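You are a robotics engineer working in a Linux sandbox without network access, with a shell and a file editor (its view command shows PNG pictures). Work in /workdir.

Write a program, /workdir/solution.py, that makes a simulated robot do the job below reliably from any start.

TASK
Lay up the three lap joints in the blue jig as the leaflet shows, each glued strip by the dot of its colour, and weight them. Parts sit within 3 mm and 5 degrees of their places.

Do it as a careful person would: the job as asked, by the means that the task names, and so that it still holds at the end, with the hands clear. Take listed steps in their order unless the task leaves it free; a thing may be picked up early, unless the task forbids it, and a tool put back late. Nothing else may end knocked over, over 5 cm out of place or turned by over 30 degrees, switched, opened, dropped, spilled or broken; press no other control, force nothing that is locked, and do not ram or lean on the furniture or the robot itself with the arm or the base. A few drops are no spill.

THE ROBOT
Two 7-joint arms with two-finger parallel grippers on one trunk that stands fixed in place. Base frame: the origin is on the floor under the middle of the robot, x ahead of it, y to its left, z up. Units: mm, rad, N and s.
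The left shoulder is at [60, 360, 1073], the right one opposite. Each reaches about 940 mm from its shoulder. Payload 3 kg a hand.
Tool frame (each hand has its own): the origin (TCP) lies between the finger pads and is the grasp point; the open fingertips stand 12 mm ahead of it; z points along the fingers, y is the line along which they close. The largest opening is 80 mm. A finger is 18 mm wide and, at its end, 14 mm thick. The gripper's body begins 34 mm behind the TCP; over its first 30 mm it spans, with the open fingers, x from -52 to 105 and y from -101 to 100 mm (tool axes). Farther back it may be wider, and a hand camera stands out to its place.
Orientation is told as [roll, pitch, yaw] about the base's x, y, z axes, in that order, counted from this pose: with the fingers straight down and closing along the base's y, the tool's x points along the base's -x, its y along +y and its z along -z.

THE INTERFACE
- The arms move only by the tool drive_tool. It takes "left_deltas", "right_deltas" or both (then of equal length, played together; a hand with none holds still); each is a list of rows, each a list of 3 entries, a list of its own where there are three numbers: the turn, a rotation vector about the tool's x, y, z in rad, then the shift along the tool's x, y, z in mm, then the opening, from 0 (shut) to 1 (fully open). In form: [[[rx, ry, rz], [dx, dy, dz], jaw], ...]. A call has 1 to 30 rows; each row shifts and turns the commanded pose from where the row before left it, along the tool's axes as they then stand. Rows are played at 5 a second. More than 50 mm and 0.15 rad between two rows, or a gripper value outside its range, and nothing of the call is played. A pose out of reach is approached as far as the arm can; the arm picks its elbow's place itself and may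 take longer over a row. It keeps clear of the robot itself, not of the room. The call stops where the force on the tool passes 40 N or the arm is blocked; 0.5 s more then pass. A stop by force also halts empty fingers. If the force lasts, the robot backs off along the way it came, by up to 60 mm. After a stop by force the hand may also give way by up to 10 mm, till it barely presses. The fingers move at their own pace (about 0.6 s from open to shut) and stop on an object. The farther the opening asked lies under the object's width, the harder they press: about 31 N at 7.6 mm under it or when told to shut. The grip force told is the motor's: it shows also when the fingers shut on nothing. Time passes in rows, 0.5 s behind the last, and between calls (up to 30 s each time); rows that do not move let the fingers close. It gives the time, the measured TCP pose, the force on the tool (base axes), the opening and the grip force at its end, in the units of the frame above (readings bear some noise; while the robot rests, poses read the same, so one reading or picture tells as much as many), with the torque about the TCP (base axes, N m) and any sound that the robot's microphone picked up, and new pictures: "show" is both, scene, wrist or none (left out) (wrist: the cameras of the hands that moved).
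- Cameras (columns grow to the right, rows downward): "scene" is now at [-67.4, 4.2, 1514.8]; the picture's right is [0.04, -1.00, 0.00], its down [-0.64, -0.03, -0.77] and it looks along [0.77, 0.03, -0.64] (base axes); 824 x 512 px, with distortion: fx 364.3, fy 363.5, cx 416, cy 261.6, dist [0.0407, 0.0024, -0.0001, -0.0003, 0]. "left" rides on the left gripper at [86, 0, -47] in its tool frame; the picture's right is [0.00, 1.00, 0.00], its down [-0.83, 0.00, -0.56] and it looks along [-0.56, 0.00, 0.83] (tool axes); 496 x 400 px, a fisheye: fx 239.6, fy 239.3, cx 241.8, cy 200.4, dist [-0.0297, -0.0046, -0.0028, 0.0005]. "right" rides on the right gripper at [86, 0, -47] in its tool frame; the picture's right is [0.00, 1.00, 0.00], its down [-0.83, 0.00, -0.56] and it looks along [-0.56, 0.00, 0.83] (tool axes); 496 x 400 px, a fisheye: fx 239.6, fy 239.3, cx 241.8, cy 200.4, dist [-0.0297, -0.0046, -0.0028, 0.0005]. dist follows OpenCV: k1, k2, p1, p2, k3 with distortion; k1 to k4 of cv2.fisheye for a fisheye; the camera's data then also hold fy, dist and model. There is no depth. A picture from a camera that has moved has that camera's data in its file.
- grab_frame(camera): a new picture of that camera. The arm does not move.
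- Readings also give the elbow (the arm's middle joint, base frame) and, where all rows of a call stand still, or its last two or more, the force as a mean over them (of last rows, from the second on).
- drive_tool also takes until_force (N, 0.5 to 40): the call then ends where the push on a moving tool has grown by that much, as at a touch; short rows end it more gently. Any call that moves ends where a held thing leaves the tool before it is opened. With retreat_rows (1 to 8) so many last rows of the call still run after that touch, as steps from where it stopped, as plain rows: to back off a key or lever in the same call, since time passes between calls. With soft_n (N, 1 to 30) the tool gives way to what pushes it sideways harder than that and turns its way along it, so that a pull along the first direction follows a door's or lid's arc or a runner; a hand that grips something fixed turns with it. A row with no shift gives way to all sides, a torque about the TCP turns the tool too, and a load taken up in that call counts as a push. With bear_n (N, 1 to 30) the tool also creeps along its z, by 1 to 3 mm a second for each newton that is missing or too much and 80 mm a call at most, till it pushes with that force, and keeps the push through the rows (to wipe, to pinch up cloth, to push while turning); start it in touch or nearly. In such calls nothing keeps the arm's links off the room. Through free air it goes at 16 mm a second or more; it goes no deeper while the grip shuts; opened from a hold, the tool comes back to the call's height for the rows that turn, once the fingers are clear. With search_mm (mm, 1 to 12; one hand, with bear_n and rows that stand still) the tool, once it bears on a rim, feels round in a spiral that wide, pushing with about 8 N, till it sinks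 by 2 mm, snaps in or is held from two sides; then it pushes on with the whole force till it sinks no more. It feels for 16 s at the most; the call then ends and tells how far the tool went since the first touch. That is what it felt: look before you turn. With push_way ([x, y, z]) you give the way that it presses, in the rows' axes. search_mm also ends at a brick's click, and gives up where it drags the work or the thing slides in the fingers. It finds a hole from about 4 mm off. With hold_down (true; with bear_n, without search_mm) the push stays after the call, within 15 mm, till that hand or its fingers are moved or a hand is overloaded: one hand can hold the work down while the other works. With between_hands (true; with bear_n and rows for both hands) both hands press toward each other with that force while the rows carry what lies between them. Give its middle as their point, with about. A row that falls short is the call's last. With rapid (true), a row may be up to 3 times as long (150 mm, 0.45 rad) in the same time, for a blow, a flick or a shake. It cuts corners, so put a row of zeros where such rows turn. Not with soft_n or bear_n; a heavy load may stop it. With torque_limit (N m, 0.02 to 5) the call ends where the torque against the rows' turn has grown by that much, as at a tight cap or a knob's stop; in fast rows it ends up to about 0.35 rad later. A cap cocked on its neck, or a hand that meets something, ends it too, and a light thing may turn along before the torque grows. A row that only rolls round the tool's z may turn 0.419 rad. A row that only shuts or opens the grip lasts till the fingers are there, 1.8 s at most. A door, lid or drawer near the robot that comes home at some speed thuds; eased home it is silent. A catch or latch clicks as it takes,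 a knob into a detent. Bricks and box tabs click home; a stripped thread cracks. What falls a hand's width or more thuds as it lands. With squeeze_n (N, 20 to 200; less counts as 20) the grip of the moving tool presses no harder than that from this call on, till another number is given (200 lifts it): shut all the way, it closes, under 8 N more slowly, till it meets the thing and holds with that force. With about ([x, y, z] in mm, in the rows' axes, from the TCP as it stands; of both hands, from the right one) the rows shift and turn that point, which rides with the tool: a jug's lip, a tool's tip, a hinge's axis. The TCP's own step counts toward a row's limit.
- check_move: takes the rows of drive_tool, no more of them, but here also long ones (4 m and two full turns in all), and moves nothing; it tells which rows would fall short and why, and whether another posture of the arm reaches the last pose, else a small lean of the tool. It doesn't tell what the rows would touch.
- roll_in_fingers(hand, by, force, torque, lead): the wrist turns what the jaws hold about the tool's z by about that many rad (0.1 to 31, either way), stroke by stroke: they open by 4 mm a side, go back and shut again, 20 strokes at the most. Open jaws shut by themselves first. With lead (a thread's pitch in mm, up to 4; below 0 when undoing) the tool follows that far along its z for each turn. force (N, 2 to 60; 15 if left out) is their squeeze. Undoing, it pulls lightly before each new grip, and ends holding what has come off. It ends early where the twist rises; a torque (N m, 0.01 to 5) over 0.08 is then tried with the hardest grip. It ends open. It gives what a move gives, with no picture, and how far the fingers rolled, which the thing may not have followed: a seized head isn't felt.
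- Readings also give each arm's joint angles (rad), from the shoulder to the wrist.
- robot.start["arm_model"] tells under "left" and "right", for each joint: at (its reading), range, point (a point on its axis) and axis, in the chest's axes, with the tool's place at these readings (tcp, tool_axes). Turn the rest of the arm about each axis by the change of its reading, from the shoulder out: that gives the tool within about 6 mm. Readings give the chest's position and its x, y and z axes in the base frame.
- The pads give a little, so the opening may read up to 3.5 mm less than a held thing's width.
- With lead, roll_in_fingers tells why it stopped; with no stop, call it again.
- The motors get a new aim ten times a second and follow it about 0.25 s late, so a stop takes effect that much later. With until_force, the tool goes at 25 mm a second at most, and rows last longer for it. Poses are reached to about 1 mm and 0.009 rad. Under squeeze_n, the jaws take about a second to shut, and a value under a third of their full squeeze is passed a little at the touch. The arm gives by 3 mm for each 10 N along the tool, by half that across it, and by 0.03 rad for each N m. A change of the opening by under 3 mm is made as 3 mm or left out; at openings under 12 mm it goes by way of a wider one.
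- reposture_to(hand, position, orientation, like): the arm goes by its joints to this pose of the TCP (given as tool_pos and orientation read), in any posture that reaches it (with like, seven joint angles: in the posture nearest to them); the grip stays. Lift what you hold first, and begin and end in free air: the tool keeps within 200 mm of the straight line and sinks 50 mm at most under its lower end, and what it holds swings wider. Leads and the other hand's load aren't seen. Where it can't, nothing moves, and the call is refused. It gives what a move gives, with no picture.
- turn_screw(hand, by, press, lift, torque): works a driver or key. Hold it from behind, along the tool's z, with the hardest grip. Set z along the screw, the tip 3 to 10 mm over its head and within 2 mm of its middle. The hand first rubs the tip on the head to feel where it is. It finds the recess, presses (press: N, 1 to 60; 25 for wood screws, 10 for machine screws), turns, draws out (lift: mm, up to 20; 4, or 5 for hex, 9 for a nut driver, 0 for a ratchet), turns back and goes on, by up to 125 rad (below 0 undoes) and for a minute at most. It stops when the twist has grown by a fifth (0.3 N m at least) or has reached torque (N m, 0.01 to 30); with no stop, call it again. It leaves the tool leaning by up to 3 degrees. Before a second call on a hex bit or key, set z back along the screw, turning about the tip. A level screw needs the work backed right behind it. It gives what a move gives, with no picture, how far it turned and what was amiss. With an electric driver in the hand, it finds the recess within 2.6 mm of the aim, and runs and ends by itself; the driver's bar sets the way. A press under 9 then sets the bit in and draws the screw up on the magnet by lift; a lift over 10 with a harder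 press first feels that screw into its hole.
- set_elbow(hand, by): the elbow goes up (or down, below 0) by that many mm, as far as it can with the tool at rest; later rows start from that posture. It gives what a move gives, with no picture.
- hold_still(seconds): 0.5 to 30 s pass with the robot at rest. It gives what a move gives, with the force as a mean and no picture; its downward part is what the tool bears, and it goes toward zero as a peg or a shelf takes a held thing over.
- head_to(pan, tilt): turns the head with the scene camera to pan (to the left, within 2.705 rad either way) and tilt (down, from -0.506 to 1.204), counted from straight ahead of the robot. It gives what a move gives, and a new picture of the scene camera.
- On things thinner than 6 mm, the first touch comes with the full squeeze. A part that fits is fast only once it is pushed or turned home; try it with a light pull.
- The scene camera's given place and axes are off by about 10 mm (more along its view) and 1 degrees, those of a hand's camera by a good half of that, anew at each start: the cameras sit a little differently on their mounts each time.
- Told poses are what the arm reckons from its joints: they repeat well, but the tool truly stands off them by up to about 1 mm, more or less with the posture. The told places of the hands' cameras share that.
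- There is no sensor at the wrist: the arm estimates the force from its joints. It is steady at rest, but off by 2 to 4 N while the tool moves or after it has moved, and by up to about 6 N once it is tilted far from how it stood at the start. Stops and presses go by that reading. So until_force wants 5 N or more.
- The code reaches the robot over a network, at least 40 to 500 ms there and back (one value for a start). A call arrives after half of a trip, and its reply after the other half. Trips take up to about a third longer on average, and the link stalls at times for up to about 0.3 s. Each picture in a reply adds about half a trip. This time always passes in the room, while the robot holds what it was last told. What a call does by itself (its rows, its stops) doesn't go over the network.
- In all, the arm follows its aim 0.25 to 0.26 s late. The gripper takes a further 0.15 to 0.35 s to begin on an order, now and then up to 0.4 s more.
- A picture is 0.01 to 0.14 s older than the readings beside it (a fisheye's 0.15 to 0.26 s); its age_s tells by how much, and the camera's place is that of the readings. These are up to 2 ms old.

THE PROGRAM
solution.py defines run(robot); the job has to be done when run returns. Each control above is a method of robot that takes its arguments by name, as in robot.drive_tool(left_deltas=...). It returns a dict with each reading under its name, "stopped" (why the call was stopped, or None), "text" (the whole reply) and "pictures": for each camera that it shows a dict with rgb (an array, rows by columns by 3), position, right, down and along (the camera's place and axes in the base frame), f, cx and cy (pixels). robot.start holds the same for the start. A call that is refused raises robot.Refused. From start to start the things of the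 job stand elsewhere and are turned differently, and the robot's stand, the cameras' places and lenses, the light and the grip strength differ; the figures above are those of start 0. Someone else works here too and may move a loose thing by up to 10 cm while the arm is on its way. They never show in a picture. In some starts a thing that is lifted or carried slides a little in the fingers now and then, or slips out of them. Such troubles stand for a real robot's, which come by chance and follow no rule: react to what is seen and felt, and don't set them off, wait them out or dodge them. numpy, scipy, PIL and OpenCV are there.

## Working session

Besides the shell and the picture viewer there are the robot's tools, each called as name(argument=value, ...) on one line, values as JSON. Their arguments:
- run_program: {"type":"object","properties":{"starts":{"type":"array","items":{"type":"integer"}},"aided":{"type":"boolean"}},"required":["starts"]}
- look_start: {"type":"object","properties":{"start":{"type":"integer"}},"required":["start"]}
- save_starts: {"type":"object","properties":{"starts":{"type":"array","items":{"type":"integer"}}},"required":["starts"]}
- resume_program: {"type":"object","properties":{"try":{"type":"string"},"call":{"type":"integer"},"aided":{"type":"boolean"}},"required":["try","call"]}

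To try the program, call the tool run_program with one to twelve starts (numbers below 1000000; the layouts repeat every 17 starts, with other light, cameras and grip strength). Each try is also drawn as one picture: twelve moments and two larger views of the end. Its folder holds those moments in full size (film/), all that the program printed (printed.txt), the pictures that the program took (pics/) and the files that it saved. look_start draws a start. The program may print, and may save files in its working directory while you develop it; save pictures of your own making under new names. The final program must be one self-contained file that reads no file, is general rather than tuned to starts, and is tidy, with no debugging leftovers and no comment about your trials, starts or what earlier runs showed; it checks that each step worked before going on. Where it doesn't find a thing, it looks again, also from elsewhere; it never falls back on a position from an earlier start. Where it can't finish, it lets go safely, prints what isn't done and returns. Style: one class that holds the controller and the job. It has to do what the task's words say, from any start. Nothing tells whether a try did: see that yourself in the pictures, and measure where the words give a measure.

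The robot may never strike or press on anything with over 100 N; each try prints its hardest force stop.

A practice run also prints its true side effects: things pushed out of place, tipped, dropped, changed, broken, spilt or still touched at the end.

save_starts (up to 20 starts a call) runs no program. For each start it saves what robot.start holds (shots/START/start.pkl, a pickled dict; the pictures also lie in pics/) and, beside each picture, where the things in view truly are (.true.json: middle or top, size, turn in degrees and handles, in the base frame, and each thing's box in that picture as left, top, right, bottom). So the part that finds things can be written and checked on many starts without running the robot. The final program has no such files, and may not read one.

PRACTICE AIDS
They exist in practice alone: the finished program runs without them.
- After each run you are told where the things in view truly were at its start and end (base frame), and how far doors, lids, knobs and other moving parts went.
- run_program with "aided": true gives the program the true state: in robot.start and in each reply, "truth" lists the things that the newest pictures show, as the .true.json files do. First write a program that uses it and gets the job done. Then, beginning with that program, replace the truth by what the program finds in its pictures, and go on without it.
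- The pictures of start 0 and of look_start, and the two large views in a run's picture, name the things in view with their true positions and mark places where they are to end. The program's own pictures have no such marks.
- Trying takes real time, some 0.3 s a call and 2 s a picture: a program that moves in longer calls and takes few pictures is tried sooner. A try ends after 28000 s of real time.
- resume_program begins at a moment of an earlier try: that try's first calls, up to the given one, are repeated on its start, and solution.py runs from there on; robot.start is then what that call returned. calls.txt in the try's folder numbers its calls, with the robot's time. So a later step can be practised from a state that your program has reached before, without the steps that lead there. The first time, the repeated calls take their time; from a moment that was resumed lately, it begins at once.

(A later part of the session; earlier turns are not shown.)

```bash
cd /workdir && cat src/60_job.py src/90_run.py
```

```text
    # ------------------------------------------------------------------ taking a part

    def refind(self, part, views):
        """Correct a loose part's pose from closer pictures. Tells whether it may still be where it was."""
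        looks, lean = self.looks(part.kind, part.pose), 0.004 if part.level else 0.04
        screens = self.clutter([other for other in self.laid() + self.loose if other is not part])
        if self.samples(views[-1], looks, part.pose, screens)[-1].mean() < 0.35:
            return True
        start = self.best_of(looks, self.around(part.pose, x=(3, 1), y=(3, 1)), views[-1:], screens)
        fit = self.fit(looks, start, views, (3, 3, 0.8, lean, lean, 0.05), screens)
        if fit.support < 0.62 or gap(fit.pose, part.pose) > 6:
            self.missed.append(part.pose)
            return False
        part.pose = levelled(fit.pose) if part.level else fit.pose
        self.settle(part)
        return True

    def holding(self):
        """Whether the fingers are shut on something as wide as the load."""
        return -5 < self.reply[self.hand + "_width"] - 2 * SHAPES[self.load.kind].b < 2.5

    def pinching(self):
        """Whether the fingers still have the load in any way: as it was taken, or, in free air, by its faces."""
        free = self.clearance(self.ground(0), apply(self.tool, self.hand_cloud())) > 0
        return self.holding() or (free and self.reply[self.hand + "_width"] > 1)

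    def take(self, plan):
        """Pick a part up as planned. Tells whether the fingers have closed on it."""
        part = plan.part
        self.use(plan.hand)

        def grasp():
            return part.pose @ pose(yaw=plan.take_spin) @ plan.grip

        if not self.travel(raised(grasp(), 45), 2 * SHAPES[part.kind].b + JAW_PLAY):
            return False
        views = [self.look()]
        if not (self.refind(part, views) and self.nudge(raised(grasp(), 22), step=10, until_force=10)
                and self.refind(part, views + [self.look()])):
            return False
        self.nudge(raised(grasp(), 11), step=6, until_force=8)
        # For a shallow grip, the fingertips feel for what the part lies on.
        shallow = self.depth(plan.grip) < 4.5
        free = self.nudge(raised(grasp(), -7 * shallow), step=2, until_force=7)
        if not free and self.tool[2, 3] - grasp()[2, 3] > 2.5:
            return False
        self.set_opening(0.0)
        # The fingers centre the part between them and square it, but do not move it along their pads.
        held = inverse(plan.grip)
        held[[0, 2], 3] = apply(inverse(self.tool), part.pose[:3, 3])[[0, 2]]
        self.load = Record(kind=part.kind, gripped=held, held=held, source=self.tool @ held,
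                           depth=self.depth(inverse(held)))
        if not self.holding():
            self.let_go()
            return False
        self.loose = [other for other in self.loose if other is not part]
        return True

    def drag(self, plan):
        """Press the shut fingertips on a part and draw it along. Gives the place where it should then lie."""
        self.use(plan.hand)
        if self.travel(raised(plan.press, 40), 0.0) and self.nudge(raised(plan.press, 14), step=8, until_force=8):
            self.lower(22, step=2, force=6)
            self.drive([self.aim[self.hand] + [*plan.shift, 0, 0, 0]], 4, bear_n=5, until_force=15)
        self.rise(30, step=8)
        self.failed_grasps.append(self.fingertips(plan.press))
        self.loose = [other for other in self.loose if other is not plan.part]
        return plan.part.pose[:2, 3] + plan.shift[:2]

    def let_go(self):
        """Open the fingers just enough, and draw them up."""
        self.set_opening(2 * SHAPES[self.load.kind].b + JAW_PLAY)
        self.load = None
        self.rise(40, step=8)

    def see_load(self, view):
        """Measure how the part lies in the fingers, where it may have slid. Tells whether it is still there."""
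        if not self.holding():
            return False
        looks = "bare weight" if self.load.kind == "weight" else self.load.kind
        expected = view.tool @ self.load.gripped
        spread = (0.3, 0.4, 0.4, 0.006, 0.008, 0.001) if looks == "disc" else (1, 0.6, 0.6, 0.015, 0.025, 0.015)
        fit = max((self.fit(looks, view.tool @ start, [view], spread) for start in (self.load.gripped, self.load.held)),
                  key=lambda fit: fit.support - 0.02 * np.linalg.norm(fit.pose[:3, 3] - expected[:3, 3]))
        if fit.support < 0.85:
            pivot = pose(z=np.clip(self.load.gripped[2, 3], 0, 12))
            along = 4 if SHAPES[self.load.kind].round else 16
            slides = np.array(self.around(pivot, x=(along, 1), z=(20, 1), pitch=(0.48, 0.04)))
            slides = slides @ inverse(pivot) @ self.load.gripped
            # It is still between the fingertips, and cannot have slid much toward the palm.
            depths = self.depth(inverse(slides))
            slides = view.tool @ slides[(depths > -1) & (depths < self.load.depth + 7)]
            slid = self.fit(looks, self.best_of(looks, slides, [view]), [view], (2, 0.6, 2, 0.06, 0.06, 0.015))
            if slid.support > max(fit.support + 0.12, 0.6):
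                fit, self.load.gripped = slid, inverse(view.tool) @ slid.pose
        if fit.support > 0.4:
            self.load.held = inverse(view.tool) @ fit.pose
        return True

    def resting_places(self):
        """Where the load can be set down so that it comes to lie level, and the tool's pose in such a place's frame."""
        kind = self.load.kind
        if self.see_load(self.look()):
            return self.free_stands(kind), self.upright(kind, inverse(self.load.held))
        # It has turned on edge and may stick out by its whole width. Set down at a lean, it falls flat.
        self.load.held = pose(z=2 * SHAPES[kind].b) @ self.load.gripped
        beds = next(filter(None, (self.free_beds(kind, margin) for margin in (20, 14, 9, 5))), [])
        return beds, pose(z=self.load.depth + 10, roll=0.3) @ self.upright(kind, inverse(self.load.gripped))

    def set_aside(self):
        """Set the part in the hand down, on a free stand if it can be. Gives the place."""
        kind = self.load.kind
        self.carry(self.tool)
        places, grip = self.resting_places()
        cost, place, spin = self.best_spot(self.hand, kind, places, grip, self.hand_cloud(kind),
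                                           [self.ground(margin) for margin in MARGINS])
        tool = place @ pose(yaw=spin) @ grip if cost < np.inf else self.load.source @ inverse(self.load.held)
        above = 40 if kind == "weight" else 12
        if self.carry(raised(tool, above + 5)):
            self.nudge(raised(tool, above), step=10, until_force=8)
        if self.pinching():
            self.lower(self.tool[2, 3] - tool[2, 3] + 20, step=2)
        self.let_go()
        return self.tool[:2, 3]

    # ------------------------------------------------------------------ placing a part

    def screens(self, view, but=None):
        """What may hide the jig in a picture: the posts, the parts that are laid and the one in the hand."""
        post = np.array([-5.0, -5.0, -PLATE_DROP]), np.array([5.0, 5.0, POST_SHOULDER - 1])
        screens = [(self.jig @ pose(0, y), *post) for y in (POST_Y, -POST_Y)]
        screens += [self.screen(part.kind, part.pose) for part in self.laid() if part.kind != but]
        if self.load:
            screens.append(self.screen(self.load.kind, view.tool @ self.load.held))
        return screens

    def see_jig(self, view):
        """Correct the jig's pose from a close picture. Tells whether it was seen."""
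        fit = self.fit("close jig", self.jig, [view], (1.5, 1.5, 0.7, 0.004, 0.004, 0.008), self.screens(view))
        if fit.support > 0.62:
            self.jig = levelled(fit.pose)
        return fit.support > 0.62

    def seek_jig(self):
        """Look for the jig from higher up, as it is not where it was."""
        known = self.jig
        for yaw, back in ((0, 40), (0.6, 0), (-0.6, 80)):
            view = self.look_at(known[:3, 3], yaw, 0, back, 190)
            spotted = self.spot_jig(view, known[:2, 3], 640)
            self.jig = known if spotted is None else spotted @ pose(yaw=np.pi * (spotted[:3, 0] @ known[:3, 0] < 0))
            near = self.around(self.jig, x=(15, 1.5), y=(15, 1.5), yaw=(0.08, 0.02))
            self.jig = self.best_of("jig", near, [view], self.screens(view))
            if self.see_jig(view):
                return
        raise RuntimeError("the jig was not found again")

    def seat_pose(self, seat, view):
        """Where the part belongs: by the jig, but for a weight by its hole in the bar."""
        goal = self.jig @ seat.place
        if seat.kind == "weight":
            bar = next(part.pose for part in self.laid() if part.kind == "bar")
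            fit = self.fit("bar", bar, [view], (0.6, 0.6, 0.4, 0.004, 0.004, 0.006), self.screens(view, but="bar"))
            if fit.support > 0.6:
                holes = apply(fit.pose, [(x, 0, 0) for x, _ in SHAPES["bar"].holes])
                goal[:2, 3] = min(holes[:, :2], key=lambda hole: np.linalg.norm(hole - goal[:2, 3]))
        return goal

    @staticmethod
    def offsets(kind, frame, goal):
        """How far a part's underside lies from where it would at the goal: at its middle, or near both ends."""
        shape = SHAPES[kind]
        points = [(x, 0, -shape.height) for x in ((0,) if shape.round else (12 - shape.a, shape.a - 12))]
        return apply(frame, points) - apply(goal, points)

    def heights(self, goal):
        return self.offsets(self.load.kind, self.tool @ self.load.held, goal)[:, 2]

    def misfit(self, kind, frame, goal):
        return np.linalg.norm(self.offsets(kind, frame, goal)[:, :2], axis=1).max()

    def workable(self, goal):
        """Whether the hand can bring the part to the goal, as it holds it now."""
        tool = goal @ inverse(self.load.held)
        spare, twist = self.reach(self.hand, tool)
        return (spare > LEAST_SPARE - 5 and abs(twist) < TWIST_RANGE + 0.02
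                and self.clearance(self.ground(0.3), apply(tool, self.hand_cloud(self.load.kind))) > -3)

    def approach(self, seat, spin):
        return self.carry(raised(self.jig @ seat.place @ pose(yaw=spin), seat.entry + 12) @ inverse(self.load.held))

    def align(self, seat, spin, shift):
        """Bring the part just above its pins, by what the hand's camera shows. Gives its goal pose, or None."""
        for turn in range(8):
            view, before = self.look(), self.load.held
            if not self.see_load(view):
                return None
            if turn > 2 and np.abs(self.offsets(seat.kind, self.load.held, before)).max() < 3:
                # Edges behind the part can make its readings waver, so small changes are averaged by now.
                self.load.held = before @ pose(*numbers(inverse(before) @ self.load.held) / (turn - 1))
            if not self.see_jig(view):
                self.seek_jig()
                self.approach(seat, spin)
                continue
            goal, now = self.seat_pose(seat, view) @ pose(yaw=spin), view.tool @ self.load.held
            if not self.workable(goal):
                return None
            goal[:2, 3] += shift * unit(view.tool[:2, 0])
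            above = self.heights(goal) - seat.entry
            if above.max() < 6 and self.misfit(seat.kind, now, goal) < 0.7 + 0.1 * turn:
                return goal
            height = seat.entry + (7 if above.max() > 15 else 3)
            self.nudge(raised(goal, height) @ inverse(self.load.held), step=8, until_force=10)
        return None

    def sink(self, seat, goal):
        """Lower the part for as long as it slides down its pins. Tells whether it got home."""
        heights = self.heights(goal)
        while True:
            self.lower(heights.min() + 2.5, step=1.5, force=9 if seat.kind in ("bar", "weight") else 7)
            if not self.see_load(self.look()):
                return False
            before, heights = heights, self.heights(goal)
            if heights.min() < 2 and heights.max() < seat.entry - 3:
                return True
            if heights.max() > min(seat.entry, before.max()) - 1:
                return False

    def put(self, seat, spin):
        """Carry the part to its seat and lower it home. Tells whether it was let go there."""
        if not (self.holding() and self.approach(seat, spin)):
            return False
        # The camera judges least well along its view, so a part that meets a pin is tried nearer and farther.
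        for shift in (0, 1.5, -1.5, 3, -3, 0):
            goal = self.align(seat, spin, shift)
            if goal is None:
                return False
            if self.sink(seat, goal):
                self.let_go()
                return True
            self.rise(max(seat.entry + 4 - self.heights(goal).min(), 3), step=4)
        return False

    def inspect(self, seat, spin):
        """Look whether the part that was let go lies in its seat, if need be from other sides too."""
        for yaw in (None, 0.0, 0.9, -0.9):
            view = self.look() if yaw is None else self.look_at((self.jig @ seat.place)[:3, 3], yaw, 0, 10, 130)
            if not self.see_jig(view):
                self.seek_jig()
                continue
            goal = self.jig @ seat.place @ pose(yaw=spin)
            lean = 0.005 if seat.kind == "weight" else 0.02
            fit = self.fit(seat.kind, goal, [view], (2, 2, 1.5, lean, lean, 0.03))
            if fit.support > 0.6 and np.linalg.norm(self.offsets(seat.kind, fit.pose, goal), axis=1).max() < 3:
                seat.filled = True
                break
        return seat.filled

    # ------------------------------------------------------------------ the job

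    def prepare(self):
        """Clear the view, measure the jig with both hands' cameras, read its dots and find the parts."""
        for self.hand in SIDE:
            self.park()
        self.jig = self.glimpse_jig()
        views = {}
        for hand in ("right", "left"):
            self.use(hand)
            views[hand] = self.measure_jig(self.jig)
            self.scan(self.jig[:2, 3] + (0, 290 * SIDE[hand]))
        self.leaflet = self.find_leaflet(views["right"] + views["left"])
        self.seats = self.list_seats(views["left"])
        if not self.seats:
            raise RuntimeError("the colours of the jig's dots could not be read")
        self.keep(self.loose)
        for spot, turn in self.rounds():
            if any(self.lacking(seat) for seat in self.seats):
                self.scan(spot, turn)
        self.note_fixtures()

    def choose(self, seat):
        """What to do next for a seat, or None. Stray parts come first; they may need a better grip or more room."""
        goal, parts = self.jig @ seat.place, self.parts_for(seat)
        for part in parts:
            if not self.at_home(part):
                plans = filter(None, (self.plan(part, goal), self.plan(part)))
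                plan = min(plans, key=lambda plan: plan.cost + ASIDE_COST * (plan.way == "aside"), default=None)
                if not plan or (plan.cost > DRAG_COST and not part.level and part.kind != "weight"):
                    # A part that leans is better dragged flat than gripped awkwardly.
                    plan = min(filter(None, (plan, self.plan_drag(part))), key=lambda plan: plan.cost, default=None)
                if plan:
                    return plan
        plans = filter(None, (self.plan(part, goal) for part in parts if self.at_home(part)))
        return min(plans, key=lambda plan: plan.cost - 20 * plan.part.support, default=None)

    def attempt(self, seat, plan):
        """Carry out a plan. Unless that fills the seat, gives the places where its part is likely to be."""
        start = plan.part.pose[:2, 3]
        if plan.way == "drag":
            return [self.drag(plan)]
        if not self.take(plan):
            self.failed_grasps.append(self.fingertips(plan.part.pose @ pose(yaw=plan.take_spin) @ plan.grip))
            self.loose = [other for other in self.loose if other is not plan.part]
            return [start]
        if plan.way == "lay" and self.put(seat, plan.put_spin):
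            return [] if self.inspect(seat, plan.put_spin) else [self.jig[:2, 3]]
        self.set_opening(0.0)
        if self.pinching():
            return [self.set_aside(), start]
        self.let_go()
        # The loss is felt some way after it happened.
        return [0.7 * self.tool[:2, 3] + 0.3 * start, start]

    def lay(self, seat):
        """Get a part into this seat, looking again and starting over where a step fails."""
        rounds, self.failed_grasps, self.missed = self.rounds(), [], []
        for _ in range(14):
            while rounds and self.lacking(seat):
                self.scan(*rounds.pop(0), seat)
            seated = any(self.apart(seat.kind, part.pose, self.jig @ seat.place) < 3 for part in self.parts_for(seat))
            if not (seated and self.inspect(seat, 0)):
                plan = self.choose(seat)
                if plan:
                    spots = self.attempt(seat, plan)
                    rounds[:0] = [(spot, turn) for turn in (0.0, -0.7) for spot in spots]
                elif rounds:
                    # What no hand can get at may have been misjudged, and is looked for anew.
                    self.missed += [part.pose for part in self.parts_for(seat)]
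                    self.loose = [part for part in self.loose if self.sort(part) != self.sort(seat)]
                else:
                    raise RuntimeError(f"no part for the {seat.name} is in sight and in reach")
            if seat.filled:
                self.loose = self.distinct(self.loose)
                return
        raise RuntimeError(f"the {seat.name} could not be laid")

    def run(self):
        """Do the whole job, or as much of it as can be done, and end with the hands empty and clear."""
        try:
            self.prepare()
            for seat in self.seats:
                self.lay(seat)
            print("The three lap joints are laid up and weighted.")
        except (RuntimeError, np.linalg.LinAlgError, self.robot.Refused) as trouble:
            print(f"Stopped: {trouble}.")
            print("Not done:", ", ".join(seat.name for seat in self.seats if not seat.filled) or "everything")
        if self.load and self.pinching():
            self.set_aside()
        self.park()


def run(robot):
    LapJointJob(robot).run()
```

```bash
cd /workdir && cat src/40_find.py
```

```text
    # ------------------------------------------------------------------ loose parts

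    def glue_step(self, views, frame):
        """How sharply the colour changes where a glued strip's glue begins, in the best of the near pictures."""
        steps = [0.0]
        for view in views:
            glue, near, far = (self.colours(view, frame, [(GLUE_X + d, y, 0) for y in range(-9, 10, 2)])
                               for d in (-3.5, 3, 9.5))
            if len(glue) == len(near) == len(far) > 4 and gap(view.eye, frame) < 350:
                step = np.linalg.norm(glue - near, axis=1) - np.linalg.norm(near - far, axis=1)
                steps.append(np.percentile(step / (near.max(1) + 10), 75))
        return max(steps)

    def colour_of(self, kind, frame, views):
        """The colour that shows where such a part would be, or None if no such part has it."""
        if kind == "weight":
            spots = [(0, 0, -z) for z in range(0, 26, 2)]
        elif kind == "disc":
            spots = arc(0, 0, 0, 8, 12)[:, :3]
        else:
            spots = [(x, y, 0) for x in range(-30, 31, 6) for y in (-9, 9)]
        colour = self.face_tint(views, frame, spots)
        return colour if colour in {"strip": STRIP_COLOURS, "disc": ("red",), "bar": ("silver",),
                                    "weight": ("orange",)}[kind] else None

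    def brassy(self, frame, views):
        """Whether the pictures show brass where the head of a weight at this pose would be."""
        spots = list(itertools.product((-8, 0, 8), (-8, 0, 8), range(-27, 0, 4)))
        red, green, blue = np.vstack([self.colours(view, frame, spots) for view in views]).T
        depth = np.maximum(red - blue, 1)
        return len(red) > 0 and np.median(depth / (red + 1)) > 0.45 and 0.55 < np.median((green - blue) / depth) < 0.85

    @staticmethod
    def looks(kind, frame):
        """The name of the outline that a loose part shows: an upright weight's stem is in a hole."""
        return "bare weight" if kind == "weight" and tilt(frame) > 0.3 else kind

    @staticmethod
    def apart(kind, one, other):
        """How far apart two poses of a part are, at its ends, whichever way round it lies."""
        shape = SHAPES[kind]
        ends = [(0, 0, -3), (0, 0, -12)] if kind == "weight" else [(s * (shape.a - 12), 0, 0) for s in (1, -1)]
        return min(np.linalg.norm(apply(one, ends) - apply(other, ends[::way]), axis=1).max() for way in (1, -1))

    @staticmethod
    def screen(kind, frame):
        """A part as a box that hides what lies behind it."""
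        shape = SHAPES[kind]
        high = np.array([shape.a + 1, shape.b + 1, 0.5])
        return frame, -high - (0, 0, min(shape.height, HEAD_HEIGHT)), high

    def clutter(self, parts):
        """The tall things that may hide a part: the weights' rack, and of these parts the bar and the weights."""
        racks = [(frame, np.array([-a, -b, -RACK_HEIGHT]), np.array([a, b, 0.0]))
                 for frame, a, b in self.racks]
        return racks + [self.screen(part.kind, part.pose) for part in parts if part.kind in ("bar", "weight")]

    def identify(self, kind, guess, views, others=None):
        """The part that the pictures show at about this pose, or None. Among others, it may lie at any tilt."""
        screens = [] if others is None else self.clutter(others)
        fit = self.fit(self.looks(kind, guess), guess, views, (4, 4, 1.5, 0.005, 0.005, 0.08), screens)
        level = tilt(guess) < 0.3
        if others is not None and fit.support < 0.95:
            spread = {"strip": (3, 3, 4, 0.35, 0.14, 0.05), "disc": (3, 3, 4, 0.3, 0.3, 0),
                      "bar": (3, 3, 5, 0.25, 0.1, 0.03), "weight": (4, 4, 4, 0.15, 0.25, 0)}[kind]
            start = self.climb(self.looks(kind, guess), guess, views, spread, screens)
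            tilted = self.fit(self.looks(kind, guess), start, views, 0.4 * np.array(spread), screens, (3, 2, 2))
            if tilted.support > fit.support + 0.05:
                fit, level = tilted, False
        if self.looks(kind, fit.pose) == "bare weight":
            # Its shaded side hardly shows against the bench, so its colour has a say too.
            fit.support = 0.25 + 0.75 * fit.support if self.brassy(fit.pose, views) else 0.0
        needed = {"strip": {0: 0.5, 1: 0.5, 4: 0.6}, "bar": {0: 0.4, 1: 0.4}}.get(kind, {})
        if fit.support < SEEN or any(fit.shares.get(run, 0) < least for run, least in needed.items()):
            return None
        colour = self.colour_of(kind, fit.pose, views)
        glued = kind == "strip" and colour is not None and self.glue_step(views, fit.pose) > GLUE_STEPS[colour]
        return colour and Record(kind=kind, pose=levelled(fit.pose) if level else fit.pose, level=level,
                                 support=fit.support, colour=colour if kind == "strip" else None, glued=glued)

    def plausible(self, part, views):
        """Whether a part could lie so: seen on its face, and not sunk into the bench, the jig or the leaflet."""
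        body = self.body(part.kind)
        gaps = self.gaps(self.height_map(self.footing(), -1.5), apply(part.pose, body[body[:, 2] >= -HEAD_HEIGHT]))
        faces = sum(unit(view.eye[:3, 3] - part.pose[:3, 3]) @ part.pose[:3, 2] > 0.25
                    and self.visible(view, part.pose[None, :3, 3])[0] for view in views)
        return (np.mean(gaps < -3) < 0.15 and (faces > 1 or part.kind == "weight")
                and (part.support >= SURE or not self.like_rail(part)))

    def like_rail(self, part):
        """Whether a find may be a bare rail, which with its pin looks much like a silver strip."""
        ends = apply(inverse(self.jig) @ part.pose, [(-40, 0, 0), (40, 0, 0)])
        return part.colour == "silver" and any((np.abs(ends[:, :2] - (0, y)) < (PIN_X + 15, 8)).all() for y in RAILS)

    def same(self, part, other, least, views):
        """Whether two finds are one part, be it taken to lie at two heights along a line of sight."""
        place = part.pose[:3, 3]
        rays = [place - view.eye[:3, 3] for view in views]
        moved = [pose(*ray * (other.pose[2, 3] - place[2]) / ray[2]) @ part.pose for ray in rays]
        return part.kind == other.kind and (self.apart(part.kind, part.pose, other.pose) < least
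                                            or any(self.apart(part.kind, frame, other.pose) < 5 for frame in moved))

    def distinct(self, parts, views=()):
        """The parts without those that are laid or that were found twice."""
        kept = []
        for part in sorted(filter(None, parts), key=lambda part: -part.support - self.at_home(part)):
            if not any(self.same(part, other, least, views)
                       for others, least in ((kept, 14), (self.laid(), 5)) for other in others):
                kept.append(part)
        return kept

    def detect(self, views, middle):
        """The loose parts that lie level on their stands, a board or the bench, near a spot."""
        found = []
        for (kind, shape), view in itertools.product(SHAPES.items(), views[:2]):
            levels = [RACK_HEIGHT + HEAD_HEIGHT - shape.height] if kind == "weight" else [STAND_HEIGHT, BOARD_HEIGHT, 0]
            for level in levels:
                for guess in self.sweep(kind, view, middle, pose(z=self.bench + level + shape.height), 9):
                    part = self.identify(kind, guess, views)
                    if part and abs(part.pose[2, 3] - guess[2, 3]) < 4:
                        found.append(part)
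        return self.distinct(found, views)

    def detect_fallen(self, seat, views, middle, others):
        """Parts for this seat that lie anyhow among the others: askew, on the jig, or on their side."""
        kind, found, tried = seat.kind, [], []
        if kind == "weight":
            rests = [pose(z=self.bench + z, pitch=lean) for z, lean in (
                (15, 1.57), (23, 1.57), (31, 1.57), (42, 1.57), (35, 1.1), (55, 1.1), (60, 0.6), (80, 0.6), (95, 0))]
        else:
            rests = [pose(z=self.bench + z) for z in (6, 15, 24, 33) + (44, 56) * (kind == "bar")]
        for view, rest in itertools.product(views, rests):
            for guess in self.sweep(self.looks(kind, rest), view, middle, rest, 14):
                known = [part.pose for part in others + found if part.kind == kind] + tried
                colour = self.colour_of(kind, guess, [view])
                if colour and seat.colour in (colour, None) and all(self.apart(kind, guess, old) > 7 for old in known):
                    tried.append(guess)
                    found += filter(None, [self.identify(kind, guess, views, others)])
        return found

    def scan(self, spot, turn=0.0, seat=None):
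        """Look at a part of the bench from above and aslant; with a seat, for a part of it that may have fallen."""
        distance = {hand: np.linalg.norm(spot[:2] - SHOULDER[hand][:2]) for hand in SIDE}
        if distance[self.hand] > 790:
            self.use(min(SIDE, key=distance.get))
        views = [self.look_at(spot, turn, 0.1, 20, 170), self.look_at(spot, turn + 0.3, -0.3, 90, 150)]
        if seat:
            views.append(self.look_at(spot, turn - SIDE[self.hand], 0, 10, 130))
        self.survey(views, spot, seat)

    def survey(self, views, spot, seat):
        """Note the parts that these pictures of a spot show."""
        before, found = self.loose, self.detect(views, spot)
        if seat:
            # What is not plainly on its stand may lie at a tilt.
            home = [part for part in found if self.at_home(part)]
            others = home + self.laid()
            strays = [self.identify(part.kind, part.pose, views, others) for part in found if not self.at_home(part)]
            found = home + [part for part in strays if part and self.plausible(part, views)]
            self.note(self.distinct(found, views), before, spot)
            if self.lacking(seat, SURE):
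                found += [part for part in self.detect_fallen(seat, views, spot, others) if self.plausible(part, views)]
        self.note(self.distinct(found, views), before, spot)

    def at_home(self, part):
        """Whether a part lies on one of the stands for its kind."""
        return any(self.apart(part.kind, stand.pose, part.pose) < 4 for stand in self.stands if stand.kind == part.kind)

    def note(self, found, before, spot):
        """Join the parts found near a spot to those known before, which count for less if they were not seen."""
        parts = list(found)
        for old in before:
            same = [part for part in found if part.kind == old.kind and self.apart(old.kind, part.pose, old.pose) < 12]
            for part in same:
                # Glare can wash out both a strip's colour and its glue, but never adds them.
                part.glued = part.glued or old.glued
                part.colour = old.colour if part.colour == "silver" else part.colour
            if not same:
                in_view = np.abs(old.pose[:2, 3] - spot[:2]).max() < 170
                parts.append(Record(**{**vars(old), "support": old.support - 0.12 * in_view}))
        self.keep(parts)

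    def keep(self, parts):
        """Take these as the loose parts, but for doubtful ones beyond the number that the job has."""
        self.loose = []
        for part in sorted(parts, key=self.trust, reverse=True):
            part.glued &= not any(seat.filled and self.sort(seat) == self.sort(part) for seat in self.seats)
            if self.trust(part) >= SURE or (part.support > 0.6 and (not self.seats or self.lacking(part, 0))):
                self.loose.append(part)

    def trust(self, part):
        """How likely a part is to be where it was seen: more so on its stand, less so where it was missed before."""
        missed = sum(self.apart(part.kind, part.pose, frame) < 8 for frame in self.missed)
        return part.support + 0.1 * self.at_home(part) - 0.08 * missed

    @staticmethod
    def sort(thing):
        return thing.kind, thing.colour, thing.glued

    def parts_for(self, seat):
        return [part for part in self.loose if self.sort(part) == self.sort(seat)]

    def lacking(self, thing, least=0.72):
        """Whether fewer parts of a sort are known with that much trust than there are empty seats for them."""
        return (sum(self.trust(part) >= least for part in self.parts_for(thing))
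                < sum(self.sort(seat) == self.sort(thing) and not seat.filled for seat in self.seats))

    def rounds(self):
        """Where to scan for a lost part, all over the bench, and with the hand turned how."""
        rows = (0, 0.4, (290, -290, 0)), (-30, -0.3, (450, 150, -150, -450)), (-130, 0.0, (-300, 0, 300))
        return [(self.jig[:2, 3] + (x, y), turn) for x, turn, row in rows for y in row]

    def note_fixtures(self):
        """Note what the parts are seen to rest on: their stands, the weights' rack and the two boards."""
        parts = [part for part in self.loose if part.kind == "weight"
                 or part.pose[2, 3] - SHAPES[part.kind].height > self.bench + BOARD_HEIGHT + 4]
        for part in parts:
            shape = SHAPES[part.kind]
            top = pose(*part.pose[:2, 3], self.bench + STAND_HEIGHT, yaw=numbers(part.pose)[5])
            self.fixtures += [(top @ pose(x), a, b, shape.round) for x, a, b in shape.stands]
            self.stands.append(Record(kind=part.kind, pose=raised(top, shape.height) if shape.stands else part.pose))
        for kinds, height, rims in ((("weight",), RACK_HEIGHT, (6, 0)), (("strip",), BOARD_HEIGHT, (10, 25)),
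                                    (("weight", "disc", "bar"), BOARD_HEIGHT, (10, 22))):
            points = [solid(*self.block(part.kind, part.pose))[:, :2] for part in parts if part.kind in kinds]
            if points:
                middle, size, angle = cv2.minAreaRect(np.vstack(points).astype(np.float32))
                frame = pose(*middle, self.bench + height, yaw=np.radians(angle + 90 * (size[1] > size[0])))
                self.fixtures.append((frame, max(size) / 2 + rims[0], min(size) / 2 + rims[1]))
                (self.boards if height == BOARD_HEIGHT else self.racks).append(self.fixtures[-1])
```

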